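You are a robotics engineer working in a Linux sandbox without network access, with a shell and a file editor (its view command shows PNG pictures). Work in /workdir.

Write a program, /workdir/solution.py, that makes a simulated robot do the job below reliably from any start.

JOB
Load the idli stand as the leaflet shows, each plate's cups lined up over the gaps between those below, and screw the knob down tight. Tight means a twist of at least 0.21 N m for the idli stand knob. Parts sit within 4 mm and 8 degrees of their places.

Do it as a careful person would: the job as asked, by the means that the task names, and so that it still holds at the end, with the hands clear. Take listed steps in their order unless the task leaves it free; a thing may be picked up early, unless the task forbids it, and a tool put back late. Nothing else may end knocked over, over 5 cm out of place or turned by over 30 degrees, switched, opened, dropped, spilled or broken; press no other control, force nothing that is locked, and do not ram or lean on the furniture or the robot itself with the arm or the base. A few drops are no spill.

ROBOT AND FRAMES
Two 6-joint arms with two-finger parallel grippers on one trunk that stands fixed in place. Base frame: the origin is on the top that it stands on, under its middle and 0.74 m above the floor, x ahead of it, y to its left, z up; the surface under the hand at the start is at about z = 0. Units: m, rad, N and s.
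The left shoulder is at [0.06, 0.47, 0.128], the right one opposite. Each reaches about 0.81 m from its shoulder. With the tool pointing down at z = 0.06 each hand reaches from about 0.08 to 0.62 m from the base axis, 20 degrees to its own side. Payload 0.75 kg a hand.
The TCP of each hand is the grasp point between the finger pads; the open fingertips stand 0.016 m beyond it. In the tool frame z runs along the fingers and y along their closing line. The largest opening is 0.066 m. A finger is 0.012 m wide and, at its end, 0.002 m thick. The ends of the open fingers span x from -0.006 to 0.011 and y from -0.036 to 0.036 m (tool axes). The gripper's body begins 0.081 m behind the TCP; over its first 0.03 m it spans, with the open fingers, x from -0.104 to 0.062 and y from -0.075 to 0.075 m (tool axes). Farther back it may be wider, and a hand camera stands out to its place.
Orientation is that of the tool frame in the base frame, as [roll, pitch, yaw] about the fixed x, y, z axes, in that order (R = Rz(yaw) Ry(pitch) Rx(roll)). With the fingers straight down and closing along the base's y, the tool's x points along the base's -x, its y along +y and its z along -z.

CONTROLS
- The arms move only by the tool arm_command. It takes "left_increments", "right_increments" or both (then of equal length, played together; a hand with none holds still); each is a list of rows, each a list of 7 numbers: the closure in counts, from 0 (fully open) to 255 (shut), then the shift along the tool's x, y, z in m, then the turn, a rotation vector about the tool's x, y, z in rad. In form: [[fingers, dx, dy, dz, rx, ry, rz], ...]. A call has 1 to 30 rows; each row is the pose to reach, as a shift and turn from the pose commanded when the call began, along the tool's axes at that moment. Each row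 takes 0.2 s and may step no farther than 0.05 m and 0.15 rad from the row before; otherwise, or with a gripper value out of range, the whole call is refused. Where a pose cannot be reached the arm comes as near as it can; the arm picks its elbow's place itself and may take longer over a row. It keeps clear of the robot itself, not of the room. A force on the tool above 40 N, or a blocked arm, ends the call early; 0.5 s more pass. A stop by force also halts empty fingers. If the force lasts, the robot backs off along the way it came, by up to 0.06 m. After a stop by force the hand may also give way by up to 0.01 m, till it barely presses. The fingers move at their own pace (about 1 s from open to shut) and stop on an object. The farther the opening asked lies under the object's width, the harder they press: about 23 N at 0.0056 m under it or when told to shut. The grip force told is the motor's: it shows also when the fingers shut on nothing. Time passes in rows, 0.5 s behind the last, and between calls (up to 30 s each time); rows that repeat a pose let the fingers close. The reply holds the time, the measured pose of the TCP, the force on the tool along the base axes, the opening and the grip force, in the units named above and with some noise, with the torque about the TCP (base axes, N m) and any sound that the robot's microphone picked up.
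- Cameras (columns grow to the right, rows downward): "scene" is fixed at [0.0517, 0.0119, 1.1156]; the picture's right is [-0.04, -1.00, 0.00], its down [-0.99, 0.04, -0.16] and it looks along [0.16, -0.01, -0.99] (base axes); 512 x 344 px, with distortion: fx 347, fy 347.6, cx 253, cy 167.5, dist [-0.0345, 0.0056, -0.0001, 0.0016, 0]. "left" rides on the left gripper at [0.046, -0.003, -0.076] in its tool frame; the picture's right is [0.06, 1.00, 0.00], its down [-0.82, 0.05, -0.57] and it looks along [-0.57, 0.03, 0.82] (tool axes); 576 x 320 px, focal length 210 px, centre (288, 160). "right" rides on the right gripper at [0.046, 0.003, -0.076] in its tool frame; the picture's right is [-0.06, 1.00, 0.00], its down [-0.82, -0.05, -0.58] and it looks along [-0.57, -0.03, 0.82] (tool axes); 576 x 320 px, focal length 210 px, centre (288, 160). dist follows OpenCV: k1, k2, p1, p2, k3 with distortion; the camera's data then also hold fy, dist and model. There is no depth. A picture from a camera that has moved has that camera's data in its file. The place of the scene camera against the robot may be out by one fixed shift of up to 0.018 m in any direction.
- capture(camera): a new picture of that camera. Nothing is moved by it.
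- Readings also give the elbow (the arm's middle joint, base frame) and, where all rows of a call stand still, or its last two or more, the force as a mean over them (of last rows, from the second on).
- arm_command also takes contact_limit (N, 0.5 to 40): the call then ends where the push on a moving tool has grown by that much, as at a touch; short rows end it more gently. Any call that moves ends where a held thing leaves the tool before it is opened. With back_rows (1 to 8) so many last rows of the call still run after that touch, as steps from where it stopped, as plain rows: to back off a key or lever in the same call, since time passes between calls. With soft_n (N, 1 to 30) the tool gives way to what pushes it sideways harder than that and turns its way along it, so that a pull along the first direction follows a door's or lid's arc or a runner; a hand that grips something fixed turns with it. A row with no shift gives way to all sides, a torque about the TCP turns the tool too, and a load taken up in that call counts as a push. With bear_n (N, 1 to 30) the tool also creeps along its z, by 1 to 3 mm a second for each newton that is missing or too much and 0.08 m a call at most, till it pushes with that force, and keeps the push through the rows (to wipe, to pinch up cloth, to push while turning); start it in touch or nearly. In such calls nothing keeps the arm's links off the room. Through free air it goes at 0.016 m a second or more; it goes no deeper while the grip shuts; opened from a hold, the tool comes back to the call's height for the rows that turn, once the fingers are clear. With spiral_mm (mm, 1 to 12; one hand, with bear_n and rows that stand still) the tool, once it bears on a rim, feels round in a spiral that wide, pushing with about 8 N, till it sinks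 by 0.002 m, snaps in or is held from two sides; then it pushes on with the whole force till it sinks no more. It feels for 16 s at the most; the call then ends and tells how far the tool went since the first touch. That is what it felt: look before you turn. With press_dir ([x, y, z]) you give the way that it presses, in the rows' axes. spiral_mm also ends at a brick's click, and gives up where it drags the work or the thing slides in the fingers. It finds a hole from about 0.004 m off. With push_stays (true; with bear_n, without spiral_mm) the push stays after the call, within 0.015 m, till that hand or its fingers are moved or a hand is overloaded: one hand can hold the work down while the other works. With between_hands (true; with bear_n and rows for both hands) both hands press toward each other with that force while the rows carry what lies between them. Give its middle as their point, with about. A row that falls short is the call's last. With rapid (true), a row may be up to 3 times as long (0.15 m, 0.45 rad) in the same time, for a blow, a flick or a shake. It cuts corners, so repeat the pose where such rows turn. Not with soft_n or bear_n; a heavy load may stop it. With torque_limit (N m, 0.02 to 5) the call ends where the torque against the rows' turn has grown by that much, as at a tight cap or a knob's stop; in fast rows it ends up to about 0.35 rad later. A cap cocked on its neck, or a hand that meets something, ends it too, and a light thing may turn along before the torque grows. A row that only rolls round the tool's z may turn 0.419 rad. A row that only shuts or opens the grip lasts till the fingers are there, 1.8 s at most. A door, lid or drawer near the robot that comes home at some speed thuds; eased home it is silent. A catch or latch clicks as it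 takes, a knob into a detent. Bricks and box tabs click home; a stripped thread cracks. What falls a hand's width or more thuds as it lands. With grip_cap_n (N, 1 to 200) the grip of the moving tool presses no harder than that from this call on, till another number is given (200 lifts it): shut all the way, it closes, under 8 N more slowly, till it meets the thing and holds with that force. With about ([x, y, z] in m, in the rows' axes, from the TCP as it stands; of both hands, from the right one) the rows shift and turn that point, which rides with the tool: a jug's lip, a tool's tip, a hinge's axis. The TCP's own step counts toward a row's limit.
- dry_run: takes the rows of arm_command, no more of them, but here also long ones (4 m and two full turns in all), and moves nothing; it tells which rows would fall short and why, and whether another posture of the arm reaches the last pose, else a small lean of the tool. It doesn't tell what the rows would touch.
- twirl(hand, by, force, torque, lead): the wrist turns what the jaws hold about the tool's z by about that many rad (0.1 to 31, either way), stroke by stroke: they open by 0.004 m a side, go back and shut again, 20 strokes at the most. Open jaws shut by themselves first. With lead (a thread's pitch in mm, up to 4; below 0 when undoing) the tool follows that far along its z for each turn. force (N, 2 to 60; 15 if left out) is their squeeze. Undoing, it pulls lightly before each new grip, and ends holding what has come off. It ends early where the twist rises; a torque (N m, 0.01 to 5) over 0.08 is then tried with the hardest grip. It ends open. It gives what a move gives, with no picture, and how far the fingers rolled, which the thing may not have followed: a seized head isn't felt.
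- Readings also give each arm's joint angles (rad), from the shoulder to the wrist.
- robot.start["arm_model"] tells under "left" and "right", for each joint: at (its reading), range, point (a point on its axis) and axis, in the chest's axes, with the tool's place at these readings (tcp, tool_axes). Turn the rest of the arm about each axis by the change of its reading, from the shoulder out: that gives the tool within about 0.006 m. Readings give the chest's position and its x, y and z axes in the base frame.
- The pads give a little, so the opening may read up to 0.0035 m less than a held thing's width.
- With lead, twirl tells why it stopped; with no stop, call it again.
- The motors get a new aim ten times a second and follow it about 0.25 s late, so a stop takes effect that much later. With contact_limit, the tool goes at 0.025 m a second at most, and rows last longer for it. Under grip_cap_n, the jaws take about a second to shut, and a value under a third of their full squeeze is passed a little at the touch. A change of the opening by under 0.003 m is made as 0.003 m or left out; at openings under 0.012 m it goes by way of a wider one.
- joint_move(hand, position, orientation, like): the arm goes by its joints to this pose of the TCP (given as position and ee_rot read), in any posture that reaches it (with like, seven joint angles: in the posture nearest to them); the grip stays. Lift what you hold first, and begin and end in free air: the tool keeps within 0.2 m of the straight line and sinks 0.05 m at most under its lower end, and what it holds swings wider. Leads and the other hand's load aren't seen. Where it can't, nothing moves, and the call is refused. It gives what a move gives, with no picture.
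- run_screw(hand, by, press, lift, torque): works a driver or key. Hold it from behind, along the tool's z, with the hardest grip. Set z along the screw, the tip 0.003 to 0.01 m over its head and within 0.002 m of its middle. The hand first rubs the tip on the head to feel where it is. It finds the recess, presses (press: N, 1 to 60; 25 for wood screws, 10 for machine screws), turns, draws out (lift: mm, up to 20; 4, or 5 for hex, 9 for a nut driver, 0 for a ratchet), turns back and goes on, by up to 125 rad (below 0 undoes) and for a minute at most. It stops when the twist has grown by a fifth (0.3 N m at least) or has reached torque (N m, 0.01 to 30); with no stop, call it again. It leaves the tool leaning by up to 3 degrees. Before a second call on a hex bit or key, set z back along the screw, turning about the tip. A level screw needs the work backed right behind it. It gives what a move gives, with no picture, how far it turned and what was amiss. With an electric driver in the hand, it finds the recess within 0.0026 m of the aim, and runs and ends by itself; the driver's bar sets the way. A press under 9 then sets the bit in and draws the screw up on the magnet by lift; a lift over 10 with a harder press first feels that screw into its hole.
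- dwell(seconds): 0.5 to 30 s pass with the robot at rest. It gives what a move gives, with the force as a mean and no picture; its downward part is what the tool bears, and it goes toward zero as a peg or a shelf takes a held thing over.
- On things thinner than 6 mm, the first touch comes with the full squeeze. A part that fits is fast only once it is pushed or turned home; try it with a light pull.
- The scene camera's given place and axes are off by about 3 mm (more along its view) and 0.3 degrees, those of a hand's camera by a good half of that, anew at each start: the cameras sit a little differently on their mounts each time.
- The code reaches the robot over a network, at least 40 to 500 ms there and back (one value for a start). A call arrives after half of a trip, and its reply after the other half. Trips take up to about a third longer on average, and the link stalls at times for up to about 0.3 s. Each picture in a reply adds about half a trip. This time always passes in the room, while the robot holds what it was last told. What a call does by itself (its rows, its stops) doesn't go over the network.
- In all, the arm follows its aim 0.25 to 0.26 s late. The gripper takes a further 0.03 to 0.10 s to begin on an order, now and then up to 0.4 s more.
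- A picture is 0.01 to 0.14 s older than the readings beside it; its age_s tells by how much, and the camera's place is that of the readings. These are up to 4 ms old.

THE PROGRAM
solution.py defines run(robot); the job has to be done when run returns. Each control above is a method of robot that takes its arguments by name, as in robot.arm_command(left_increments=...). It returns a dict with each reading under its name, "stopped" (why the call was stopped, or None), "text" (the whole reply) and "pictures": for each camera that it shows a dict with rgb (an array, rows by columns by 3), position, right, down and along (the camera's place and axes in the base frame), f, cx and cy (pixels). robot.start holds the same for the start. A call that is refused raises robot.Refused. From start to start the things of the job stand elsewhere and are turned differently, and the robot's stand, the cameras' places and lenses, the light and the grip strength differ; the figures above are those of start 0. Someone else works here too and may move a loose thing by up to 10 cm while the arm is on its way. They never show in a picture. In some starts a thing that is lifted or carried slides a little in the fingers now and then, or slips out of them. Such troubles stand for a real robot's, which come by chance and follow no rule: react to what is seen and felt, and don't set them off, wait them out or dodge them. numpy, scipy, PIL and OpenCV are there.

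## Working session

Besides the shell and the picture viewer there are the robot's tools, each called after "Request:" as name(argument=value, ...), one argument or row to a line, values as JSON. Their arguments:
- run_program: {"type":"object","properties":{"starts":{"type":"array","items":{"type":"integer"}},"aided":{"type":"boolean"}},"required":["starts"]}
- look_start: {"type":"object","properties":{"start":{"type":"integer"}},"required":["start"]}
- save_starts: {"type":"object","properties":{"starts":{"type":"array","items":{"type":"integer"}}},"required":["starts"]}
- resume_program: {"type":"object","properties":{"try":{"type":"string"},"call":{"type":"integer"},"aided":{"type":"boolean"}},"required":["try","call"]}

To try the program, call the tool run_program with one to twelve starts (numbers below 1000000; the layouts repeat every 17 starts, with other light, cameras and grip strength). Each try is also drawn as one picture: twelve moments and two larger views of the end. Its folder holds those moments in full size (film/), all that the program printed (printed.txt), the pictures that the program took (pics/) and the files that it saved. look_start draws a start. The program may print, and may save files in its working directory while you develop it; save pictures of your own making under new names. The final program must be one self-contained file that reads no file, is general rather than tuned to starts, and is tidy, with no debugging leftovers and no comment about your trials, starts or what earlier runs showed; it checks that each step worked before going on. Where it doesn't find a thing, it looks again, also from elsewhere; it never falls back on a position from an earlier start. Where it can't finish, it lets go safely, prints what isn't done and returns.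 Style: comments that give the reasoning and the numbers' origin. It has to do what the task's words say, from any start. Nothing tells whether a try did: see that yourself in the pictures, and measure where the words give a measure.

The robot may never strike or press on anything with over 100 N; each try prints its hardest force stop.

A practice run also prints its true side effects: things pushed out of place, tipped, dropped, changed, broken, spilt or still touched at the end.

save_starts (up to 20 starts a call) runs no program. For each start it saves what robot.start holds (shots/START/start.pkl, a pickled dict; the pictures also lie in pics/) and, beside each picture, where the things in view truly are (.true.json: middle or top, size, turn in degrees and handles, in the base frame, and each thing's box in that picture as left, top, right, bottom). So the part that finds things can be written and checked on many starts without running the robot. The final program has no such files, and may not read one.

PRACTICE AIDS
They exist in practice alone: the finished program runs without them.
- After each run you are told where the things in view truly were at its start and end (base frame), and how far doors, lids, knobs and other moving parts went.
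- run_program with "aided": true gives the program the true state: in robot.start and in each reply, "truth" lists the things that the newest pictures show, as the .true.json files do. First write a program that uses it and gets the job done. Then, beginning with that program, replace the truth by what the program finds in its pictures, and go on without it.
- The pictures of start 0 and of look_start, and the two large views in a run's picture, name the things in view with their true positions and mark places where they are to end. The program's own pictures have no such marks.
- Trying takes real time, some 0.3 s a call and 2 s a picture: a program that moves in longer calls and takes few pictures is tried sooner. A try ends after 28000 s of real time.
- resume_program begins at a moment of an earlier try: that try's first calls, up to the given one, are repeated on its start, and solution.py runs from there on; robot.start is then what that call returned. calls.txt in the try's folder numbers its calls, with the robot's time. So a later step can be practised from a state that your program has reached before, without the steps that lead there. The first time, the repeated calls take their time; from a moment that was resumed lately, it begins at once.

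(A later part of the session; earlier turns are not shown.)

```bash
cd /workdir && sed -n 138,268p src/b_see.py; cat src/d_find.py
```

```text
        self.needed = 0.4 if thing.kind == "stand" else 0.5
        # The knob's lobes stand a millimetre out of the circle that is taken for it. In pixels:
        self.rough = (thing.kind == "knob") * round(2 * MM * view.focal / np.linalg.norm(pose[:3, 3])) / 2
        if thing.kind == "plate" and np.linalg.norm(pose[:3, 3]) < 0.17:
            self.needed = 0.3     # from so near, the glare of the cups' walls reverses many edges

    def lay(self, motion):
        """Pixels, outward normals, and the pixels moved along those per unit of twist."""
        pose = self.pose @ twist(motion)
        points = carry(pose, self.rows[:, :3])
        pixels = self.view.project(points)
        along, out = (self.view.project(points + 1e-5 * self.rows[:, k:k + 3] @ pose[:3, :3].T) - pixels for k in (3, 6))
        normals = along[:, ::-1] * [1, -1] / (np.linalg.norm(along, axis=1, keepdims=True) + 1e-12)
        normals *= np.sign(np.sum(normals * out, axis=1, keepdims=True))
        slope = np.column_stack([normals, -np.sum(normals * points[:, :2], axis=1) / points[:, 2]])
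        slope = slope * self.view.focal / points[:, 2:] @ pose[:3, :3]
        return pixels, normals, np.hstack([slope, np.cross(self.rows[:, :3], slope)])

    def steps(self, pixels, normals, half):
        """Brightness step across each edge point, signed so that the expected one is positive."""
        step = sample(self.image, pixels - half * normals) - sample(self.image, pixels + half * normals)
        return np.where(self.rows[:, 9] == 0, abs(step), step * self.rows[:, 9])

    def search(self, prior):
        """The yaw and the shift in the picture at which most of the outline meets an edge, given the twist's covariance."""
        slopes, yaws = self.lay(np.zeros(6))[2], [0.0]
        if self.kind == "plate":
            # Steps of 0.04 rad move a cup by under 2 mm.
            yaws = 0.04 * np.array(sorted(range(-5, 6), key=abs)[:1 + 2 * int(2.5 * np.sqrt(prior[5, 5]) / 0.04)])
        reach = np.clip(2.5 * np.sqrt(np.einsum("ni,ij,nj->n", slopes, prior, slopes).max()), 2, 28)
        ticks = np.arange(-np.ceil(reach), np.ceil(reach) + 1)
        shifts = np.stack(np.meshgrid(ticks, ticks), -1).reshape(-1, 1, 2)
        found = []
        for yaw in yaws:
            pixels, normals, _ = self.lay(np.eye(6)[5] * yaw)
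            # Capped, so that one glaring edge cannot outvote many faint ones.
            scores = np.tanh(self.steps(pixels + shifts, normals, 1.2) / 0.1).mean(axis=1)
            scores -= 0.1 * np.sum(shifts[:, 0] ** 2, axis=1) / reach ** 2
            found.append((yaw, shifts[scores.argmax(), 0], scores.max()))
        return max(found, key=lambda option: option[2])[:2]

    def edges(self, pixels, normals, reach):
        """Distance along each normal to the best edge within `reach` pixels, and whether there is one."""
        ticks = np.arange(-reach - 0.5, reach + 0.6, 0.5)
        steps = self.steps(pixels + ticks[:, None, None] * normals, normals, 0.8)
        peaks = (steps[1:-1] >= steps[:-2]) & (steps[1:-1] > steps[2:]) & (steps[1:-1] > 0.018)
        rank = peaks * np.sqrt(abs(steps[1:-1])) * np.exp(-(ticks[1:-1, None] / reach) ** 2)
        best, index = rank.argmax(axis=0) + 1, np.arange(len(pixels))
        before, peak, after = (steps[best + k, index] for k in (-1, 0, 1))
        fine = np.clip(0.25 * (before - after) / np.minimum(before - 2 * peak + after, -1e-6), -0.25, 0.25)
        return ticks[best] + fine, rank.max(axis=0) > 0


def align(contours, prior):
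    """Twists that bring the contours onto the picture's edges, given their joint covariance.

    Returns the twists and their covariance, and leaves with each contour the
    share of its points that found an edge.
    """
    count = len(contours)
    motion, stiffness = np.zeros((count, 6)), np.linalg.inv(prior)
    motion[:, 5], shifts = zip(*(contour.search(prior[6 * k:6 * k + 6, 6 * k:6 * k + 6])
                                 for k, contour in enumerate(contours)))
    for reach, tolerance in ((3, 2.0), (3, 1.2), (2, 0.8), (2, 0.7), (1.5, 0.7)):
        targets = []
        for k, contour in enumerate(contours):
            pixels, normals, _ = contour.lay(motion[k])
            distance, found = contour.edges(pixels + shifts[k], normals, reach + contour.rough)
            targets.append((pixels + shifts[k] + normals * distance[:, None], found))
            contour.support = np.mean(found & (abs(distance) < 1.0 + contour.rough))
        for step in range(3):
            information, pull = stiffness.copy(), -stiffness @ motion.ravel()
            for k, (contour, (target, found)) in enumerate(zip(contours, targets)):
                pixels, normals, slopes = contour.lay(motion[k])
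                miss = np.sum((target - pixels) * normals, axis=1)
                # One pixel per point: three times the scatter, as the errors along an edge go together.
                scale = tolerance + contour.rough + (0 if step else np.linalg.norm(shifts[k]))
                weight = found / (1 + (miss / scale) ** 2)
                if contour.kind == "knob":
                    weight = weight / 4
                information[6 * k:6 * k + 6, 6 * k:6 * k + 6] += slopes.T @ (slopes * weight[:, None])
                pull[6 * k:6 * k + 6] += slopes.T @ (weight * miss)
            motion += np.linalg.solve(information, pull).reshape(count, 6)
        shifts = np.zeros((count, 2))
    return motion.ravel(), np.linalg.inv(information)


def refit(view, thing, pose, tool):
    """A held part's pose in the camera's frame, found from its last one, and the share of its outline that fits.

    `tool` is given in that frame too.
    """
    view.blinds = []
    tilts = thing.kind != "knob"     # a knob's outline is much the same at any small tilt
    usual = np.repeat([1.2 * MM, 0.02 if tilts else 0.001], 3)

    def fit(start, spreads):
        for spread in spreads:
            contour = Contour(view, thing, start)
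            if len(contour.rows) < 8:
                return 0.0, start
            start = start @ twist(align([contour], np.diag(usual * spread) ** 2)[0])
        return contour.support, start

    near = fit(pose, (1.0, 0.5))
    # It may have slid along the pads, or swung between them. A wide search can be misled, so it has to win clearly.
    pads = tool @ frame(UP * 8 * MM)
    starts = [pads @ spin(1, swing * DEG) @ inverse(pads) @ pose for swing in ((0, -7, 7, -15, 15) if tilts else (0,))]
    far = max((fit(start, (3.0, 1.0, 0.5)) for start in starts), key=lambda option: option[0])
    return far if far[0] > near[0] + 0.15 else near


# ---------------------------------------------------------------- the world
class Thing:
    def __init__(self, kind, index):
        self.kind, self.index = kind, index     # index: where its x, y, z and yaw stand in the state
        self.covered = 0.0                      # other parts hide its rod or its hub up to this height
        self.mounted = False                    # whether the rod passes through its bore
        self.tilt = 0.0                         # if it has toppled: toward its yaw
        self.doubtful = False                   # whether it takes a close look to tell that
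        self.misses = 0                         # pictures in a row that should have shown it and didn't


class World:
    """Kalman filter over both arms' error terms and the places of the things.

    The read pose of a hand is degrees off, but in a way that a few constant
    terms describe. Every picture of things of known size on the flat table
    refines those terms along with the places.
    """



# ------------------------------------------------------------ finding things
LIKELY = 0.38     # a part scores 0.4 to 0.7 in `likeness`; print and reflections stay under 0.35


class Chart:
    """A picture redrawn as seen from straight above, on a grid that covers what the hands can reach."""

    PITCH = 1.5 * MM
    X, Y = np.meshgrid(np.arange(-0.06, 0.64, PITCH), np.arange(-0.72, 0.72, PITCH))
    # The circles by which a part is found: its height, then each one's radius and whether it is brighter inside.
    RINGS = {"plate": (SHEET, [(CUP_RADIUS, 1)]),
             "stand": (FOOT, [(RADIUS["stand"], 1)]),
             "knob": (20 * MM, [(15.5 * MM, 1)]),
             "collar": (HEIGHT["collar"], [(RADIUS["collar"], 0.65), (BORE + CHAMFER / 2, -0.35)]),
             "spacer": (HEIGHT["spacer"], [(RADIUS["spacer"], 0.6), (BORE + CHAMFER / 2, -0.4)]),
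             "lying spacer": (11 * MM, [(RADIUS["spacer"], 1)])}

    def __init__(self, view, camera, height, image):
        ground = np.dstack([self.X, self.Y, np.full_like(self.X, height)]).astype(np.float32)
        points = carry(inverse(camera).astype(np.float32), ground)
        self.image = sample(image, view.project(points))
        # Lower than about 35 degrees over the table, a spacer's bore no longer shows.
        steep = np.hypot(self.X - camera[0, 3], self.Y - camera[1, 3]) < 1.45 * (camera[2, 3] - height)
        self.valid = (view.sees(points) & steep).astype(np.float32)

    @classmethod
    def place(cls, index):
        return np.array([cls.X.flat[index], cls.Y.flat[index], 0.0])

    @classmethod
    def within(cls, place, radius):
        return np.hypot(cls.X - place[0], cls.Y - place[1]) < radius

    def rings(self, rings):
        """At each cell: how strongly the rings about it are edges of the right sign, and how much of them is seen."""
        slopes = np.dstack([cv2.Sobel(self.image, -1, *order) for order in ((1, 0), (0, 1))]) / 8
        # An edge counts by its direction once it is clear of the grain: the steel is dim from one side, glaring from another.
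        slopes *= (self.valid / (np.linalg.norm(slopes, axis=2) + 0.015))[..., None]
        half = int(max(radius for radius, _ in rings) / self.PITCH) + 4
        offsets = np.dstack(np.meshgrid(*[np.arange(-half, half + 1.0)] * 2))
        span = np.linalg.norm(offsets, axis=2)
        bands = [np.exp(-0.5 * ((span - radius / self.PITCH) / 0.9) ** 2) for radius, _ in rings]
        kernel = sum(weight * band / band.sum() for band, (_, weight) in zip(bands, rings))
        score = sum(cv2.filter2D(slopes[..., k], -1, -kernel * offsets[..., k] / np.maximum(span, 1)) for k in (0, 1))
        return score, cv2.filter2D(self.valid, -1, abs(kernel))


def likeness(world, views, kind, z):
    """How much each cell looks like the middle of such a part standing at height z (0 to about 0.7), and its yaw."""
    height, rings = Chart.RINGS[kind]
    charts = (Chart(view, world.camera(view), z + height, view.red if kind == "knob" else view.gray) for view in views)
    score, seen = sum(np.array(chart.rings(rings)) for chart in charts)
    if kind != "plate":
        return score / (seen + 0.5), np.zeros_like(score)
    # Four cups in a square. Before the camera is calibrated each may be some millimetres off.
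    score, yaws = cv2.dilate(score, np.ones((3, 3), np.uint8)), np.arange(0, 90, 5) * DEG
    totals = []
    for yaw in yaws:
        cups = np.round(unit(yaw + np.arange(4) * QUARTER)[:, 1::-1] * CUP_RING / Chart.PITCH).astype(int)
        found, shown = (sum(np.roll(layer, cup, (0, 1)) for cup in cups) for layer in (score, seen))
        totals.append(found / np.maximum(shown + 0.5, 3.5))
    return np.max(totals, axis=0), yaws[np.argmax(totals, axis=0)]


def posture(world, views, kind, place):
    """Score, tilt and foot of the pose near `place` that explains the most edge points in these close views."""
    trial, options = Thing(kind, None), []
    for trial.tilt in (0.0, *TILTS[kind]):
        for yaw in ALL_ROUND if 0 < trial.tilt < np.pi else [0.0]:
            foot, rest = upright(place, yaw), resting(kind, trial.tilt)
            freedom = adjoint(inverse(rest)) * [4 * MM, 4 * MM, 0.3 * MM, 0.005, 0.005, 5 * DEG]
            scores, moves = np.zeros(len(views)), []
            for k, view in enumerate(views):
                contour = Contour(view, trial, inverse(world.camera(view)) @ foot @ rest)
                if len(contour.rows) >= 8:
                    motion = align([contour], freedom @ freedom.T)[0]
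                    steps = contour.steps(*contour.lay(motion)[:2], 1 + contour.rough / 2)
                    # A point without an edge counts against the pose. The knob's red makes steps twice as high.
                    scores[k] = np.sum(np.tanh(steps / (0.2 if kind == "knob" else 0.1)) - 0.4)
                    moves.append(adjoint(rest) @ motion)
            if moves:
                # A leaning knob can look like an upright one from one side, so upright is given a start.
                options.append((scores.mean() + 3 * (kind == "knob" and not trial.tilt), trial.tilt,
                                foot @ twist(np.mean(moves, axis=0))))
    return max(options, key=lambda option: option[0], default=(0.0, 0.0, frame(place)))


def leaflet_distance(world, views):
    """Each cell's distance from the leaflet's foot: from what no view shows as bare table and is no part."""
    least = np.full(Chart.X.shape, np.inf)
    for view in views:
        chart = Chart(view, world.camera(view), 0.0, view.gray)
        table = np.percentile(chart.image[chart.valid > 0], 35)     # most of any view is the dark table
        least = np.minimum(least, np.where(chart.valid > 0, cv2.blur(chart.image, (5, 5)) / table, np.inf))
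    bright = np.isfinite(least) & (least > 1.35)
    for thing in world.things:
        bright[Chart.within(world.place(thing), RADIUS[thing.kind] + 0.02)] = False
    bright = cv2.morphologyEx(bright.astype(np.uint8), cv2.MORPH_OPEN, np.ones((9, 9), np.uint8))
    outside, inside = (cv2.distanceTransform(mask, cv2.DIST_L2, 5) for mask in (1 - bright, bright))
    return Chart.PITCH * (outside - inside)
```

```bash
cd /workdir && cat src/e_plan.py src/f_scene.py
```

```text
# ----------------------------------------------------------------- planning
ORDER = ("spacer", "plate") * 4 + ("collar", "knob")     # as the leaflet shows
# Height of each part's frame on the loaded stand. The lowest spacer rests on a boss;
# a plate's hub begins 12 mm above the bottom of its cups.
HUB_FROM, BOSS = 12 * MM, 12 * MM
SEATS = BOSS + np.cumsum([0] + [HEIGHT[below] - HUB_FROM * (above == "plate") for below, above in zip(ORDER, ORDER[1:])])
# Leaning by 32 degrees, the hand's body passes the rod and its camera still clears a plate's rim.
# At 46 degrees it reaches things close beside the plates, and the camera just clears the table.
# Leaning the other way by 38 degrees, its housing does.
LEAN, FAR_LEAN, BACK_LEAN = 32 * DEG, 46 * DEG, -38 * DEG
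MIDDLE_LEAN = 3 * DEG     # of a swing that rights a toppled part
GRIP_WIDTH = {"spacer": 19 * MM, "plate": 20 * MM, "collar": 28.4 * MM, "knob": 32 * MM, "stand": 8 * MM}
# The fingers take a plate's hub, the top of the rod, and the knob well above the collar that it will meet.
GRIP_FROM = {"plate": SHEET, "stand": SEATS[8], "knob": 4 * MM}
PLAY = 14 * MM          # by so much the fingers stand wider than the part that they go round
CRUISE = 0.225          # TCP height at which a plate clears the rod even when the arm sags by 2 cm

Way = namedtuple("Way", "merit arm heading lean")     # a way to put a hand round a thing


def grasp(kind, place, heading, lean, tilt=0.0):
    """The tool pose that holds a part resting at `place`, with 2.5 mm of air under the fingers."""
    axes = attitude(heading, lean)
    if tilt:
        # The pads take a toppled part by its middle, so as to clear the table however it is turned.
        middle = carry(resting(kind, tilt), UP * BARRELS[kind][0, 1:].mean())
        return frame(place + UP * max(middle[2], 9.5 * MM) - axes @ [1.5 * MM, 0, 12 * MM], axes)
    # The fingertip's lowest corner goes on the part's axis; an upright hand's own axis does, so as to turn it.
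    tip = np.array([7.5 if lean > 0 else -4.5 if lean < 0 else 0, 0, 16]) * MM
    return frame(place + UP * (GRIP_FROM.get(kind, 0) + 2.5 * MM) - axes @ tip, axes)


def next_tilt(tilt):
    """A hand can lean over by a quarter turn, so a part that is more than that from upright takes two goes."""
    return QUARTER * (tilt > QUARTER)


def aloft(tool):
    # An upright hand has less reach at that height, and has only the knob to carry or to clear.
    height = CRUISE - 0.015 * (tool[2, 2] < -0.97)
    return shifted(tool, UP * max(height - tool[2, 3], 0))


def drawn_back(tool, distance):
    return shifted(tool, -distance * unit(heading_of(tool)))


def box(*spans):
    ticks = [np.linspace(low, high, int((high - low) / 15) + 2) for low, high in spans]
    return np.stack(np.meshgrid(*ticks), -1).reshape(-1, 3) * MM


# Points throughout the hand in the tool frame, from the stated spans and from pictures of it.
HOUSING = box((-104, -64), (-25, 25), (-140, -96))
PALM = np.array([[0, -25, -80], [0, 25, -80]]) * MM
BODY = np.vstack([box((-35, 25), (-75, 75), (-120, -81)),       # the fingers' rail
                  box((35, 62), (-15, 15), (-95, -70)),         # the camera, with the housing opposite it
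                  box((-35, 35), (-35, 35), (-240, -120)),      # motor and wrist
                  HOUSING])
BLADE = np.vstack([box((-4.5 - 0.17 * back, 8 + 0.32 * back), (0, 3 + 0.25 * back), (16 - back, 16 - back))
                   for back in range(0, 81, 8)])
HAND = {kind: np.vstack([BODY] + [(BLADE + [0, (width + PLAY) / 2, 0]) * [1, sign, 1] for sign in (-1, 1)])
        for kind, width in GRIP_WIDTH.items()}


def ease(chain, tool):
    """1 where the arm takes this pose with room to spare, 0 at a joint's limit or a singular posture."""
    _, slope, elbow, roll, bend, hand = chain.joints(tool)
    # The robot keeps the palm 0.175 m from the shoulder's axis, as dry runs show.
    palm = np.linalg.norm((carry(tool, PALM) - chain.shoulder)[:, :2], axis=1).min()
    return min(1.0, (elbow - 0.2) / 0.6, (2.85 - elbow) / 0.3, (1.35 - slope) / 0.2, (bend - 0.25) / 0.25,
               (2.1 - bend) / 0.15, (2.3 - abs(roll)) / 0.5, (2.9 - abs(hand)) / 0.4, (palm - 0.175) / 0.025)


class Room:
    """What the hands must keep clear of: upright columns, and the leaflet."""

    def __init__(self, world, leaflet, loose, stand=None, level=0):
        """`loose` lie on the table, and the stand bears the first `level` parts."""
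        self.leaflet = leaflet
        self.margin = 6 * MM     # for what the hand strays on its way down
        # Columns are x, y, radius and height. First the mast between the arms, which leans back from a round foot.
        columns = [(0, 0, 0.053, 0.075), (0, 0, 0.035, 0.11), (0, 0, 0.022, 0.16), (-0.02, 0, 0.025, 0.26),
                   (-0.06, 0, 0.035, 1.0)]
        for chain in world.chains.values():
            columns += [(*chain.shoulder[:2], 0.085, 0.09), (*chain.shoulder[:2], 0.07, 0.19)]
        for thing in loose:
            x, y, z = world.place(thing)
            columns += ([(x, y, RADIUS["plate"], z + SHEET), (x, y, HUB_RADIUS, z + HEIGHT["plate"])]
                        if thing.kind == "plate" else [(x, y, RADIUS[thing.kind], z + HEIGHT[thing.kind])])
        if stand:
            x, y, _ = world.place(stand)
            columns += [(x, y, THREAD_RADIUS, HEIGHT["stand"]), (x, y, RADIUS["stand"], FOOT)]
            columns += [(x, y, RADIUS["plate"], SEATS[k] + SHEET) for k in range(level) if ORDER[k] == "plate"]
        self.columns = np.array(columns)

    def gaps(self, points):
        """Each point's level distance from each column, and from the leaflet."""
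        cells = (points[None, :, :2] - Chart.place(0)[:2]) / Chart.PITCH
        cells = np.clip(cells, 0, np.array(Chart.X.shape[::-1]) - 1)
        # The leaflet leans back by half its height; a little less is assumed.
        return (np.linalg.norm(points[:, None, :2] - self.columns[:, :2], axis=2) - self.columns[:, 2],
                sample(self.leaflet, cells)[0] + 0.4 * points[:, 2])

    def free_radius(self, places):
        columns, leaflet = self.gaps(places)
        return np.minimum(columns.min(axis=1), leaflet)

    def clearance(self, points):
        columns, leaflet = self.gaps(points)
        return min(np.maximum(columns, points[:, 2:] - self.columns[:, 3]).min(), leaflet.min())

    def merit(self, chain, tool, kind):
        """Above 0 if the hand can come straight down to this pose with its fingers round such a part; 1 at best."""
        merit = min(ease(chain, tool), ease(chain, aloft(tool)))
        if merit > 0:
            # More than 20 mm to spare is no gain.
            merit = min(merit, (self.clearance(carry(tool, HAND[kind])) - self.margin) / (20 * MM))
        # Among equals, the posture with the wrist least turned.
        return merit - 0.02 * abs(chain.joints(tool)[5] * merit)

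    def best_hold(self, chain, kind, grip, poses):
        """The merit of the best of these poses for a part that has the pose `grip` in the tool frame, and that pose."""
        return max(((self.merit(chain, pose @ inverse(grip), kind), pose) for pose in poses),
                   key=lambda option: option[0], default=(-1.0, None))


# ------------------------------------------------------------- what is where
class Scene:
    """Finds the things with the hand cameras and keeps track of them."""

    # Where a hand looks from: x, y toward its own side, z, heading toward its own side, lean (m, degrees).
    # The second round is for what the first has not shown.
    ROUNDS = ([(0.20, 0.42, 0.30, -20, 0), (0.31, 0.42, 0.28, 0, -15), (0.30, 0.20, 0.28, -20, -14),
               (0.20, 0.20, 0.30, -50, 0), (0.15, 0.20, 0.28, -90, -15), (0.25, 0.25, 0.26, -45, 15)],
              [(0.28, 0.52, 0.25, 20, -20), (0.36, 0.30, 0.25, -10, -20), (0.38, 0.14, 0.25, -70, -5),
               (0.24, 0.14, 0.25, -135, -10), (0.12, 0.14, 0.25, -40, -10), (0.14, 0.28, 0.25, -140, -20),
               (0.28, 0.30, 0.25, -170, -10)])
    REST = (0.22, 0.37, 0.27, -75, 5)     # out of the other hand's way, with the stand in view

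    def __init__(self, robot):
        self.world = World({side: Chain(robot.start, side) for side in ("left", "right")})
        self.arms = [Arm(robot, side, self.world) for side in self.world.chains]
        self.parked = []
        self.stand = None
        self.stack = []          # the parts on the rod, from below
        self.leaflet = None      # distance from the leaflet, on the chart's grid
        self.surveyed = False
        self.astray = set()      # kinds of which a part has left the table and may have fallen since

    def loose(self, kind=None):
        """The parts on the table: upright ones first, and of those the nearest to the stand."""
        taken = [self.stand] + self.stack + [arm.held for arm in self.arms]
        things = [thing for thing in self.world.things if thing not in taken and kind in (None, thing.kind)]
        return sorted(things, key=lambda thing: thing.tilt + self.world.apart(thing, self.rod) if self.stand else 0)

    def plates(self):
        return [thing for thing in self.stack if thing.kind == "plate"]

    @property
    def rod(self):
        return self.world.place(self.stand) * [1, 1, 0]

    @property
    def marker(self):
        """What shows best where the stand is: its top plate, or else its own disc."""
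        return ([self.stand] + self.plates())[-1]

    def showing(self):
        """The stand and what no plate covers on it."""
        if not self.stand or any(arm.held is self.stand for arm in self.arms):
            return []
        return [self.stand] + self.stack[self.stack.index(self.marker) if self.plates() else 0:]

    def room(self, level=None, without=()):
        loose = [thing for thing in self.loose() if thing not in without]
        return Room(self.world, self.leaflet, loose, None if level is None else self.stand, level)

    def view(self, arm):
        view = arm.look()
        from_world = inverse(self.world.camera(view))
        view.blinds += [(from_world @ self.world.pose(thing) @ frame(UP * SHEET), RADIUS[thing.kind] + 3 * MM)
                        for thing in self.stack if thing.kind in ("plate", "knob")]
        return view

    def look(self, arm):
        """Takes a picture and learns from it. Returns it and the things that it confirms."""
        view = self.view(arm)
        seen, missed = self.world.observe(view, [thing for thing in self.loose() if not thing.doubtful] + self.showing())
        for thing in seen + missed:
            thing.misses = 0 if thing in seen else thing.misses + 1
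        return view, seen

    def shows(self, arm, thing):
        # A second picture, in case the grain spoilt the first.
        return any(thing in self.look(arm)[1] for _ in range(2))

    def confirm(self, arm, thing):
        if not self.shows(arm, thing):
            raise Mishap(f"the {thing.kind} is not where it was seen")

    def watch_stand(self, arm):
        """Has the resting hand make sure that the stand has stayed, before `arm` comes down without seeing it."""
        other, = (other for other in self.arms if other is not arm)
        view = self.view(other)
        hand = inverse(self.world.camera(view)) @ arm.tool @ frame(-UP * 0.07)
        view.blinds.append((frame(hand[:3, 3]), 0.11))
        trial = copy.copy(self.world)     # from that far off it can tell a move, but not refine the place
        trial.cov = trial.cov.copy()
        trial.loosen([self.marker], [4 * MM, 4 * MM, 0, 0.05])
        _, missed = trial.observe(view, [self.marker])
        if missed or trial.apart(self.marker, self.world.place(self.marker)) > 6 * MM:
            raise Mishap("the stand is not where it was seen")

    def go_to_outlook(self, arm, outlook):
        x, y, z, heading, lean = outlook
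        sign = np.sign(arm.chain.shoulder[1])
        arm.opening = Arm.FULL_OPENING
        arm.move(frame([x, sign * y, z], attitude(sign * heading * DEG, lean * DEG)), polar=True)

    def hand_over(self, arm=None):
        """Gives the table to this arm: any other goes to its rest."""
        for other in self.arms:
            if other is not arm and other not in self.parked:
                other.rise()
                self.go_to_outlook(other, self.REST)
        self.parked = [other for other in self.arms if other is not arm]

    def lacking(self):
        return [kind for kind in RADIUS if len(self.world.all(kind)) < max(ORDER.count(kind), 1)]

    def survey(self):
        """Forgets the loose parts and finds them afresh."""
        world, views, sightings = self.world, [], 0
        world.things = [thing for thing in world.things if thing not in self.loose()]
        self.hand_over()
        for outlooks in self.ROUNDS:
            for arm in self.arms:
                self.hand_over(arm)
                for outlook in outlooks:
                    self.go_to_outlook(arm, outlook)
                    view, seen = self.look(arm)
                    views.append(view)
                    sightings += self.marker in seen
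                    # Plates are found at once: they calibrate the arm for the pictures to come.
                    self.find("plate", views[-1:])
            if self.stand and (sightings < 3 or self.marker.misses > 1):
                self.find_stand_again(views)
            for kind in ("plate", "stand", "knob", "collar", "spacer"):
                self.find(kind, views)
            if not self.lacking():
                break
        self.find("spacer", views, lying=True)
        if not self.stand:
            raise Mishap("the stand was not found")
        if self.leaflet is None:
            self.leaflet = leaflet_distance(world, views)
        self.surveyed = True

    def find(self, kind, views, lying=False):
        world = self.world
        if kind not in self.lacking():
            return
        score, yaw = likeness(world, views, "lying " * lying + kind, 0.0)
        for thing in world.things:
            score[Chart.within(world.place(thing), 0.8 * (RADIUS[thing.kind] + RADIUS[kind]))] = 0
        while kind in self.lacking() and score.max() > LIKELY:
            cell = score.argmax()
            spread = [0.02, 0.02, 0.1 * MM, 0.08] if kind == "plate" else [3 * MM, 3 * MM, 0.1 * MM, 0.0]
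            thing = world.add(kind, [*Chart.place(cell), yaw.flat[cell]], spread)
            # From up here a toppled knob looks like an upright one, and a lying spacer like a faint upright one.
            thing.doubtful = lying or kind in self.astray and (kind == "knob" or kind == "spacer" and score.max() < 0.5)
            score[Chart.within(Chart.place(cell), 1.6 * RADIUS[kind])] = 0
            if not thing.doubtful and not sum(len(world.observe(view, [thing])[0]) for view in views):
                world.things.remove(thing)
            elif kind == "stand":
                self.stand = thing

    def find_stand_again(self, views):
        world, marker = self.world, self.marker
        score, yaw = likeness(world, views, marker.kind, world.place(marker)[2])
        score[~Chart.within(self.rod, 0.13)] = 0     # nobody moves it by more than 10 cm
        cell = score.argmax()
        if score.max() < LIKELY:
            raise Mishap("the stand was not found again")
        self.stand_moved(Chart.place(cell) - self.rod, yaw.flat[cell] - world.yaw(marker))
        for view in views:
            view.blinds = []
            world.observe(view, [marker])

    def stand_moved(self, shift, turned=0.0):
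        for thing in [self.stand] + self.stack:
            self.world.mean[thing.index:thing.index + 4] += [*shift[:2], 0, turned]
        self.world.loosen([self.stand] + self.stack, [3 * MM, 3 * MM, 0, 0.05])
```

```bash
cd /workdir && sed -n 1,290p src/g_job.py
```

```text
# ------------------------------------------------------------------ the job
class Job(Scene):
    FAIR, NARROW = 0.5, 0.3     # grades of merit
    # Farther than this from the shoulder, an upright hand over the rod has the arm nearly straight.
    KNOB_REACH = 0.505
    # Offsets tried if a bore misses the rod. The chamfers take up 2.3 mm, so these leave no gap.
    SEARCH = [np.zeros(3), *(2.5 * MM * unit(np.arange(6) * 60 * DEG)), *(5 * MM * unit(np.arange(10) * 36 * DEG))]
    ROLL = 2.4     # the knob is turned between this and its negative; the wrist's stops are at 3.05
    # The stand alone slips round at under 0.2 N m. This push adds half as much again, and the pads still hold it.
    PRESS = 7.0
    # 0.21 N m is asked for. The fingers and the stand give way at about 0.33.
    TWIST, LEAST_TWIST, WRIST_FRICTION = 0.26, 0.24, 0.035
    HOVER = 0.045     # so high, the fingers clear all that lies on the table
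    PATIENCE = 20     # steps for one part, of which a mishap takes two

    def __init__(self, robot):
        super().__init__(robot)
        self.checked = 0         # so many parts have been seen on their seats
        self.tight = False
        self.bearing = False     # whether the knob has been felt to bear on the collar
        self.barred = []         # tool poses at which a grasp has failed

    # ---- choosing
    def gap_yaw(self, level):
        """The yaw that puts a plate's cups over the gaps below. The lowest plate is set square to the robot."""
        return self.world.yaw(self.stack[level - 2]) + QUARTER / 2 if level > 1 else 0.0

    def best_seat(self, arm, level, grip):
        """Merit and pose of the best way to hold a part on its seat, given its pose in the tool frame."""
        kind = ORDER[level]
        yaws = self.gap_yaw(level) + np.arange(4) * QUARTER if kind == "plate" else ALL_ROUND
        return self.room().best_hold(arm.chain, kind, grip, [upright(self.rod + UP * SEATS[level], yaw) for yaw in yaws])

    def best_way(self, thing, foot, room, leans=(LEAN,), headings=None, arms=None, level=None):
        """The best way to put a hand round a thing that rests on `foot`; with `level`, such that it can go on to that seat."""
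        ways = []
        for arm, lean in product(arms or self.arms, leans):
            onward = 1.0 if level is None else None
            for heading in yaw_of(foot) + np.arange(48) * 7.5 * DEG if headings is None else headings:
                tool = grasp(thing.kind, foot[:3, 3], heading, lean, thing.tilt)
                merit = room.merit(arm.chain, tool, thing.kind) - any(alike(tool, other) for other in self.barred)
                if merit > 0:
                    if onward is None or thing.kind == "plate" and level is not None:
                        onward = self.best_seat(arm, level, inverse(tool) @ foot)[0]
                    merit = 0.9 * min(merit, onward) + 0.1 * min(max(merit, onward), 2 * min(merit, onward))
                    # A plate's hub is narrowest 22.5 degrees from the cups. Held otherwise, it may turn in the fingers.
                    if thing.kind == "plate" and abs(wrap(heading - yaw_of(foot) - 22.5 * DEG, 45 * DEG)) > DEG:
                        merit *= 0.6
                ways.append(Way(merit, arm, heading, lean))
        return max(ways, key=lambda way: way.merit)

    def way_to_right(self, thing, foot, room):
        """The best way to take a toppled part such that leaning the hand over will right it, and the yaw to give it."""
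        swing, options = thing.tilt - next_tilt(thing.tilt), []
        # Any yaw will do for a knob that is upside down, and either end of a spacer.
        for yaw in yaw_of(foot) + (ALL_ROUND if thing.tilt == np.pi else ALL_ROUND[::12 if thing.kind == "spacer" else 24]):
            for heading, lean in ((yaw, MIDDLE_LEAN - swing / 2), (yaw + np.pi, MIDDLE_LEAN + swing / 2)):
                options.append((self.best_way(thing, foot, room, [lean], [heading]), yaw))
        return max(options, key=lambda option: option[0].merit)

    def turns(self):
        """The loose parts with their levels, in order. Those nearest to the stand go first, while there is room."""
        waiting = {kind: self.loose(kind) for kind in ORDER}
        return [(waiting[kind].pop(0), level) for level, kind in enumerate(ORDER)
                if level >= len(self.stack) and waiting[kind]]

    def way_to_seat(self, thing, level, foot=None):
        """The best way to take an upright part when its turn has come."""
        room = self.room(level, [other for other, earlier in self.turns() if earlier < level or other.index == thing.index])
        foot = self.world.foot(thing) if foot is None else foot
        return self.best_way(thing, foot, room, [LEAN * (thing.kind != "knob")], level=level)

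    def free_spot(self, thing, level, arm, grip, tilt):
        """The nearest foot on which a hand with this grip can leave the thing so tilted, and take it on from there."""
        room, place = self.room(len(self.stack), [thing]), self.world.place(thing)
        left, rest = copy.copy(thing), resting(thing.kind, tilt)
        left.tilt = tilt
        spots = np.array([[x, y, 0] for x in np.arange(0.09, 0.43, 0.03) for y in np.arange(-0.36, 0.37, 0.03)])
        spots = spots[(room.free_radius(spots) > RADIUS[thing.kind] + 0.025)
                      & (np.linalg.norm(spots - self.rod, axis=1) > 0.19)]
        for spot in spots[np.argsort(np.linalg.norm(spots - place, axis=1))]:
            feet = [upright(spot, yaw) for yaw in ALL_ROUND]
            feet = [foot for foot in feet if not tilt or self.way_to_right(left, foot, room)[0].merit > self.FAIR]
            merit, foot = room.best_hold(arm.chain, thing.kind, grip @ inverse(rest), feet)
            if merit > self.FAIR and (tilt or self.way_to_seat(left, level, foot).merit > self.FAIR):
                return foot
        return None

    def knob_reach(self, places):
        return np.min([np.linalg.norm((places - arm.chain.shoulder)[..., :2], axis=-1) for arm in self.arms], axis=0)

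    def spot_for_stand(self):
        """Where the stand had best be for screwing the knob on: within 36 mm of its place, unless that won't do."""
        shifts = np.arange(0, 0.14, 4 * MM)[:, None, None] * unit(np.arange(36) * 10 * DEG)
        spots = self.rod + shifts.reshape(-1, 3)
        moved, reach = np.linalg.norm(spots - self.rod, axis=1), self.knob_reach(spots) - self.KNOB_REACH
        cost = np.maximum(reach, 0) + 10 * np.maximum(reach - 0.018, 0) + 0.1 * moved + 2 * np.maximum(moved - 0.036, 0)
        blocked = self.room().free_radius(spots) < RADIUS["plate" if self.plates() else "stand"] + 8 * MM
        for thing in self.loose():
            # A plate on the stand must not reach far over one on the table, and the hand needs room at a small part.
            apart = np.linalg.norm(spots - self.world.place(thing), axis=1)
            blocked |= apart < 0.16 * (thing.kind == "plate")
            cost += 0.4 * np.maximum(0.11 - apart, 0)
        return spots[np.argmin(cost + (blocked & (moved > 0)))]

    # ---- handling
    def hover(self, thing, way):
        """Brings the open hand over the pose in which it would hold the thing."""
        tool = grasp(thing.kind, self.world.place(thing) + UP * self.HOVER, way.heading, way.lean, thing.tilt)
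        self.hand_over(way.arm)
        way.arm.opening = Arm.FULL_OPENING
        way.arm.move(aloft(tool), polar=True)
        self.watch_stand(way.arm)
        way.arm.move(tool)

    def close_on(self, thing, way):
        world, arm, kind = self.world, way.arm, thing.kind

        def above(rise):
            return grasp(kind, world.place(thing) + UP * rise, way.heading, way.lean, thing.tilt)

        self.barred.append(above(0))     # unless it succeeds
        self.hover(thing, way)
        self.confirm(arm, thing)
        arm.opening = GRIP_WIDTH[kind] + PLAY
        arm.settle(above(0.022), 2 * MM, 3 * MM)
        arm.step(above(0.012))
        self.confirm(arm, thing)
        arm.step(above(0.006))
        arm.step(above(0.0025))
        if max(arm.settle(above(0), 1.2 * MM, 1.5 * MM, 6)) > 2.2 * MM:
            raise Mishap(f"the fingers did not get round the {kind}")
        arm.fingers(0.0)
        if not arm.fits(kind):
            raise Mishap(f"the fingers did not close on the {kind}")
        self.barred.pop()

    def take(self, thing, way):
        self.close_on(thing, way)
        self.astray.add(thing.kind)
        if thing.tilt:     # the pads have squared it up
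            self.world.turn_to(thing, way.heading + QUARTER * round((self.world.yaw(thing) - way.heading) / QUARTER))
        way.arm.held, way.arm.grip = thing, inverse(way.arm.camera) @ self.world.pose(thing)

    def lift(self, arm):
        tool = shifted(arm.tool, UP * 0.012)
        arm.step(tool)
        # It must rise clear of the plates on the stand.
        away = (arm.part[:3, 3] - self.rod) * [1, 1, 0]
        need = (RADIUS["plate"] + RADIUS[arm.held.kind] + 0.025) * bool(self.plates())
        tool = shifted(tool, away * max(need / np.linalg.norm(away) - 1, 0) + UP * 0.02)
        arm.move(tool)
        self.check_grip(arm)
        arm.rise()

    def check_grip(self, arm):
        """Makes sure that the part is still held, and finds how it lies in the fingers now."""
        if not arm.fits(arm.held.kind):
            raise Mishap(f"the {arm.held.kind} is no longer in the fingers")
        if arm.held.tilt:
            return     # the fingers hide too much of its silhouette
        view, _ = self.look(arm)
        support, grip = refit(view, arm.held, arm.grip, inverse(arm.camera) @ arm.tool)
        if support < 0.35:     # a held part shows 0.5 to 0.9 of its outline
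            raise Mishap(f"the {arm.held.kind} does not lie as it should in the fingers")
        arm.grip = grip

    def let_go(self, arm):
        """Opens the fingers and raises them just over the thing."""
        kind, arm.held = arm.held.kind, None
        arm.fingers(GRIP_WIDTH[kind] + PLAY)
        arm.move(shifted(arm.tool, UP * 0.025))
        arm.fingers(Arm.FULL_OPENING)

    def lower(self, arm, pose):
        """Brings the held thing down to this pose on the table, however it lies in the fingers."""
        def at(height):
            return arm.holding(shifted(pose, UP * height))

        if arm.held is not self.stand:
            arm.move(aloft(at(0)), polar=True)
            self.watch_stand(arm)
            arm.move(at(0.03))
            self.check_grip(arm)
            arm.step(at(0.015))
        for height in (8 * MM, 3 * MM):
            arm.step(at(height))
        arm.settle(at(0), 3 * MM, tries=3)

    def set_down(self, arm, foot):
        thing, rest = arm.held, resting(arm.held.kind, arm.held.tilt)
        self.lower(arm, foot @ rest)
        foot = arm.part @ inverse(rest)
        self.world.put(thing, [*foot[:2, 3], 0, yaw_of(foot)], [2 * MM, 2 * MM, 0.1 * MM, 0.05])
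        self.let_go(arm)
        thing.doubtful = bool(thing.tilt)     # on its side it may roll
        if not thing.doubtful:
            self.confirm(arm, thing)
            self.astray.discard(thing.kind)
        arm.rise()

    def relocate(self, thing, level, way, tilt=0.0):
        """Takes a part that way and leaves it so tilted on a free spot. Tells whether there was one."""
        tool = grasp(thing.kind, self.world.place(thing), way.heading, way.lean, thing.tilt)
        foot = self.free_spot(thing, level, way.arm, inverse(tool) @ self.world.pose(thing), tilt)
        if foot is not None:
            self.take(thing, way)
            self.lift(way.arm)
            thing.tilt = tilt
            self.set_down(way.arm, foot)
        return foot is not None

    def move_aside(self, thing, level, least, margin=6 * MM):
        """Takes a part as it lies to where the hand will get at it, by a way with more merit than `least`, if any."""
        room, foot = self.room(len(self.stack), [thing]), self.world.foot(thing)
        room.margin = margin
        # The pads go on either side of a toppled part, or else on a spacer's two ends.
        headings = yaw_of(foot) + ALL_ROUND[::6 if thing.kind == "spacer" else 12] if 0 < thing.tilt < np.pi else None
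        leans = [LEAN] if thing.kind == "plate" else [LEAN, 0.0, FAR_LEAN, BACK_LEAN]
        ways = [self.best_way(thing, foot, room, [lean], headings, [arm]) for arm, lean in product(self.arms, leans)]
        ways.sort(key=lambda way: -way.merit * (1.0 if way.lean == LEAN else 0.6))
        return any(way.merit > least and self.relocate(thing, level, way, thing.tilt) for way in ways)

    def stand_up(self, thing, level):
        """Rights a toppled part, or else brings it to where that can be done. Tells whether there was a way."""
        way, yaw = self.way_to_right(thing, self.world.foot(thing), self.room(len(self.stack), [thing]))
        self.world.turn_to(thing, yaw)
        return way.merit > 0 and self.relocate(thing, level, way, next_tilt(thing.tilt)) or self.move_aside(thing, level, 0)

    def make_room(self, thing, level):
        """For a part that no hand gets at: moves a neighbour away, or else comes closer to things than usual."""
        for other, its_level in self.turns():
            gap = self.world.apart(other, self.world.place(thing)) - RADIUS[other.kind] - RADIUS[thing.kind]
            if other is not thing and gap < 0.022 and self.move_aside(other, its_level, 0):
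                return
        if not self.move_aside(thing, level, 0, margin=0.0):
            raise Mishap(f"the {thing.kind} cannot be reached")

    def examine(self, thing):
        """Looks from close by, and from two sides, how a part lies that may have toppled."""
        world, views, headings, thing.tilt = self.world, [], None, 0.0
        for _ in range(2):
            way = self.best_way(thing, shifted(world.foot(thing), UP * self.HOVER), self.room(len(self.stack)), [LEAN], headings)
            if way.merit > 0:
                self.hover(thing, way)
                views.append(self.look(way.arm)[0])
                way.arm.rise()
            headings = way.heading + np.array([-120, -105, -90, -75, 75, 90, 105, 120]) * DEG
        score, thing.tilt, foot = posture(world, views, thing.kind, world.place(thing))
        world.put(thing, [*foot[:2, 3], 0, yaw_of(foot)], [2 * MM, 2 * MM, 0.1 * MM, 0.07 * (0 < thing.tilt < np.pi)])
        thing.doubtful = False
        if score < 3:     # a spacer that is half hidden still scores 6
            world.things.remove(thing)

    def shift_stand(self, spot):
        way = self.best_way(self.stand, frame(self.rod), self.room())
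        arm = way.arm
        self.take(self.stand, way)
        arm.step(shifted(arm.tool, UP * 8 * MM))
        self.lower(arm, upright(spot, yaw_of(arm.part)))
        self.stand_moved(arm.part[:3, 3] - self.rod)
        self.let_go(arm)
        self.inspect(arm, self.marker)

    def inspect(self, arm, thing):
        """From a hand that is over the stand: looks, backs off and looks again. The thing must show."""
        seen = self.look(arm)[1]
        arm.rise()
        arm.move(drawn_back(arm.tool, 0.08))
        if thing not in seen + self.look(arm)[1]:
            raise Mishap(f"the {thing.kind} is not seen on the stand")

    def sink(self, arm, poses, slack=1.5 * MM):
        """Goes down through the poses, unless the hand stalls more than `slack` over one. Tells whether it got there."""
        for pose in poses:
            left = [np.inf] * 3
            while left[-1] > slack:
                if left[-1] > left[-3] - 0.5 * MM:     # two steps have gained nothing
                    return False
                arm.step(pose)
                left.append((arm.tool - pose)[2, 3])
        return True

    def on_rod(self, arm):
        """A function that gives the tool pose for the held part at a height on the rod, turned as it is to end."""
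        merit, seat = self.best_seat(arm, len(self.stack), inverse(arm.tool) @ arm.part)
        if merit <= 0:
            raise Mishap(f"the {arm.held.kind} has slid too far in the fingers")
```

```bash
cd /workdir && sed -n 290,545p src/g_job.py
```

```text
            raise Mishap(f"the {arm.held.kind} has slid too far in the fingers")
        return lambda height: arm.holding(frame(self.rod + UP * height, seat[:3, :3]))

    def thread(self, arm):
        """Brings the held part's bore onto the rod. Returns `on_rod`'s function, with the offset that did it."""
        kind, centred, aside = arm.held.kind, self.on_rod(arm), self.SEARCH[0]
        over = HEIGHT["stand"] - HUB_FROM * (kind == "plate")     # where the bore meets the rod's tip

        def at(height):
            return shifted(centred(height), aside)

        arm.move(drawn_back(aloft(at(over + 16 * MM)), 0.11), polar=True)
        self.check_grip(arm)
        self.watch_stand(arm)
        arm.move(aloft(at(over + 16 * MM)))
        arm.step(at(over + 14 * MM))
        for aside in self.SEARCH:
            self.check_grip(arm)
            arm.step(at(over + 9 * MM))
            arm.step(at(over + 5 * MM))
            self.check_grip(arm)
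            arm.settle(at(over + 3 * MM), along=1.5 * MM)
            depths = (0, 2 * MM, COUNTERBORE - MM) if kind == "knob" else (0, 3 * MM, 7 * MM)
            if self.sink(arm, [at(over - depth) for depth in depths]):
                arm.held.mounted = True
                return at
            arm.move(at(over + 12 * MM))
        raise Mishap(f"the {kind} did not find the rod")

    def seat(self, arm, at):
        """Guides a threaded part down to its seat and leaves it there."""
        thing, level = arm.held, len(self.stack)
        # At the lowest seat the hand's housing would meet the rod's tip, so that spacer drops the last bit.
        housing = carry(at(SEATS[level]), HOUSING)
        end = SEATS[level] + max(HEIGHT["stand"] - housing[:, 2].min(), 0.5 * MM)
        for _ in range(4):
            heights = np.arange(arm.part[2, 3] - 8 * MM, end + 7 * MM, -14 * MM)
            self.sink(arm, (at(height) for height in (*heights, end + 4 * MM)), 3 * MM)
            # If the hand was stopped, the part may have slid in the fingers and be down already.
            self.check_grip(arm)
            if arm.part[2, 3] < end + 7 * MM:
                break
        else:
            raise Mishap(f"the {thing.kind} did not go down the rod")
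        self.sink(arm, [at(end + 2 * MM), at(end)])     # what is left of that, it slides by itself
        self.stacked(thing, yaw_of(arm.part))
        self.let_go(arm)
        self.inspect(arm, thing)
        self.checked = len(self.stack)

    def stacked(self, thing, yaw):
        height = HEIGHT["stand"] - COUNTERBORE if thing.kind == "knob" else SEATS[len(self.stack)]
        self.world.loosen([self.stand] + self.stack, [1.5 * MM, 1.5 * MM, 0, 0.01])
        self.world.put(thing, [*self.rod[:2], height, yaw], [0.4 * MM, 0.4 * MM, 0.7 * MM, 0.04], self.stand)
        self.stack.append(thing)
        thing.mounted = True
        self.cover()

    def cover(self):
        """Notes how far up the top part hides the things below it."""
        *below, top = [self.stand] + self.stack
        top.covered = 0.0
        for thing in below:
            thing.covered = self.world.place(top)[2] + HEIGHT[top.kind]

    def check_top(self):
        """After a mishap at the rod: looks whether the last part is on it. If not, it has to be found again."""
        thing = self.stack[-1]
        way = self.best_way(thing, self.world.pose(thing), self.room())
        self.hover(thing, way)
        if not self.shows(way.arm, thing):
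            self.stack.pop()
            self.cover()
            self.surveyed = False
        self.checked = len(self.stack)
        way.arm.rise()

    def turn_plate(self):
        """Lifts the top plate just off its seat and puts it back with its cups over the gaps."""
        plate = self.stack.pop()
        way = self.best_way(plate, self.world.pose(plate), self.room(without=[plate]), level=len(self.stack))
        self.stack.append(plate)
        self.take(plate, way)
        self.stack.pop()
        way.arm.step(shifted(way.arm.tool, UP * 5 * MM))
        self.seat(way.arm, self.on_rod(way.arm))

    def sight_rod(self, arm):
        """Looks at the stand from the posture in which the hand will come with a plate that hides it."""
        self.hand_over(arm)
        heading = np.arctan2(*(self.rod - arm.chain.shoulder)[1::-1])
        arm.move(drawn_back(aloft(grasp("spacer", self.rod, heading, LEAN)), 0.08), polar=True)
        self.confirm(arm, self.marker)

    # ---- the knob
    def follow_stand(self, arm):
        """Turning the knob walks the stand by a millimetre or two. Returns the angle that it has turned clockwise."""
        yaw = self.world.yaw(self.marker)
        self.world.loosen([self.stand] + self.stack, [2 * MM, 2 * MM, 0, 0.05])
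        self.world.loosen(self.stack[-1:], [0, 0, 0.5 * MM, 0])
        self.confirm(arm, self.marker)
        return yaw - self.world.yaw(self.marker)

    def stroke(self, arm):
        """Turns the gripped knob as far as the wrist goes or till it resists, and lets go. Returns the twist felt."""
        twists = [0.0, 0.0]
        arm.press(self.PRESS)
        while arm.rolled < self.ROLL - 0.05 and np.mean(twists[-2:]) < self.TWIST:
            # Once the knob bears on the collar, its twist grows by 0.04 N m in a tenth of a radian.
            self.bearing |= min(twists[-2:]) > 0.11
            bearing = self.bearing or twists[-1] > 0.08
            arm.roll(min(0.1 if bearing else 0.4, self.ROLL - arm.rolled))
            twists.append(arm.twist - self.WRIST_FRICTION)
            # More turning is no use once the stand goes round too or the knob works out of the fingers.
            if not arm.fits("knob") or bearing and self.follow_stand(arm) > 2.5 * DEG:
                break
        arm.press(-self.PRESS)
        arm.fingers(GRIP_WIDTH["knob"] + 1.3 * PLAY)
        self.follow_stand(arm)
        return np.convolve(twists, [0.5, 0.5]).max()     # two readings together, for their noise of 0.02 N m

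    def screw_down(self, arm):
        """With the fingers shut on the knob: runs it down stroke by stroke, and tightens it."""
        knob, world, home = self.stack[-1], self.world, self.rod
        for _ in range(16):     # it takes 8 strokes: the pitch is 1.25 mm
            twist = self.stroke(arm)
            seated = world.place(knob)[2] < SEATS[-1] + 2.5 * MM
            if twist > self.LEAST_TWIST:
                break
            # Back by whole eighths of a turn, at which the knob's flats meet the pads again.
            arm.roll(-np.pi / 4 * int((arm.rolled + self.ROLL) / (np.pi / 4)), 0.4)
            self.confirm(arm, knob)
            # A grip that is off centre walks the stand, so it is put off centre toward where the stand was.
            spot = self.rod + np.clip(0.3 * (home - self.rod), -1.2 * MM, 1.2 * MM)
            tool = grasp("knob", spot + UP * world.place(knob)[2], heading_of(arm.tool), 0.0)
            # The last step goes down, so that the joints' friction takes nothing from the push.
            arm.step(shifted(tool, UP * 3 * MM))
            arm.settle(tool, along=1.5 * MM, tries=4)
            arm.fingers(0.0)
            if not arm.fits("knob"):
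                raise Mishap("the fingers did not close on the knob")
        else:
            raise Mishap("the knob did not get tight")
        if not seated:
            raise Mishap("the knob binds above the collar")
        self.tight = True
        arm.fingers(Arm.FULL_OPENING)
        arm.rise()

    # ---- the whole
    def advance(self):
        """Does the next thing that needs doing."""
        level, world = len(self.stack), self.world
        if not self.surveyed or any(thing.misses > 2 for thing in self.loose() + [self.marker]):
            return self.survey()
        if self.checked < level:
            return self.check_top()
        if level == len(ORDER):
            way = self.best_way(self.stack[-1], world.pose(self.stack[-1]), self.room(), [0.0])
            self.close_on(self.stack[-1], way)
            return self.screw_down(way.arm)
        if level > 2 and ORDER[level - 1] == "plate":
            # Half the 8 degrees allowed: the rest is for the measurement and the tightening.
            if abs(wrap(world.yaw(self.stack[-1]) - self.gap_yaw(level - 1), QUARTER)) > 4 * DEG:
                return self.turn_plate()
        if level < 9 and self.knob_reach(self.rod) > self.KNOB_REACH + 0.012:
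            spot = self.spot_for_stand()
            if np.linalg.norm(spot - self.rod) > 8 * MM:
                return self.shift_stand(spot)
        for thing, its_level in self.turns():
            if thing.doubtful:
                return self.examine(thing)
            if thing.tilt:
                if self.stand_up(thing, its_level):
                    return
            elif thing.kind != "plate":
                merit = self.way_to_seat(thing, its_level).merit
                if merit < self.FAIR and self.move_aside(thing, its_level, max(merit + 0.2, 0)):
                    return
        parts = self.loose(ORDER[level])
        if not parts:
            raise Mishap(f"no {ORDER[level]} was found")
        options = [(self.way_to_seat(thing, level), thing) for thing in parts if not thing.tilt]
        options = [(way, thing) for way, thing in options if way.merit > 0]
        if not options:
            return self.make_room(parts[0], level)
        way, thing = max(options, key=lambda option: min(option[0].merit, self.NARROW))
        arm = way.arm
        if thing.kind == "plate":
            self.sight_rod(arm)
        self.take(thing, way)
        self.lift(arm)
        at = self.thread(arm)
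        if thing.kind == "knob":
            self.stacked(thing, 0.0)
            arm.held = None
            return self.screw_down(arm)
        self.seat(arm, at)

    def recover(self):
        """Empties the hands without harm and gets them clear, so that everything can be looked for again."""
        self.surveyed = False
        for arm in self.arms:
            thing = arm.held
            if thing and thing.mounted:
                self.stacked(thing, yaw_of(arm.part))
            elif thing and thing is not self.stand and arm.fits(thing.kind):
                arm.rise()
                level = ORDER.index(thing.kind, len(self.stack))
                foot = self.free_spot(thing, level, arm, inverse(arm.tool) @ arm.part, thing.tilt)
                if foot is not None:
                    self.set_down(arm, foot)
            arm.held = None
            arm.fingers(max(arm.opening, min(arm.width + PLAY, Arm.FULL_OPENING)))
            arm.rise()

    def work(self):
        """Goes on step by step. After a mishap it clears the hands and looks for everything again."""
        steps, shaken = Counter(), False
        while not self.tight and steps[len(self.stack)] < self.PATIENCE:
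            steps[len(self.stack)] += 1
            try:
                if shaken:
                    self.recover()
                    shaken = False
                self.advance()
            except Mishap as mishap:
                print(f"Trying again: {mishap}.")
                shaken = True

    def withdraw(self):
        """Leaves the hands empty and clear of the things."""
        for _ in range(3):
            try:
                self.recover()
                return self.hand_over()
            except Mishap as mishap:
                print(f"While withdrawing: {mishap}.")
        print("Not done: the hands could not be brought to rest.")

    def report(self):
        if self.tight:
            print("The stand is loaded and the knob is tight.")
        else:
            missing = "".join(f"{kind} {ORDER[:level + 1].count(kind)} is not on the stand; "
                              for level, kind in enumerate(ORDER) if level >= self.checked)
            print(f"Not done: {missing}the knob is not screwed tight.")


def run(robot):
    job = Job(robot)
    job.work()
    job.withdraw()
    job.report()
```

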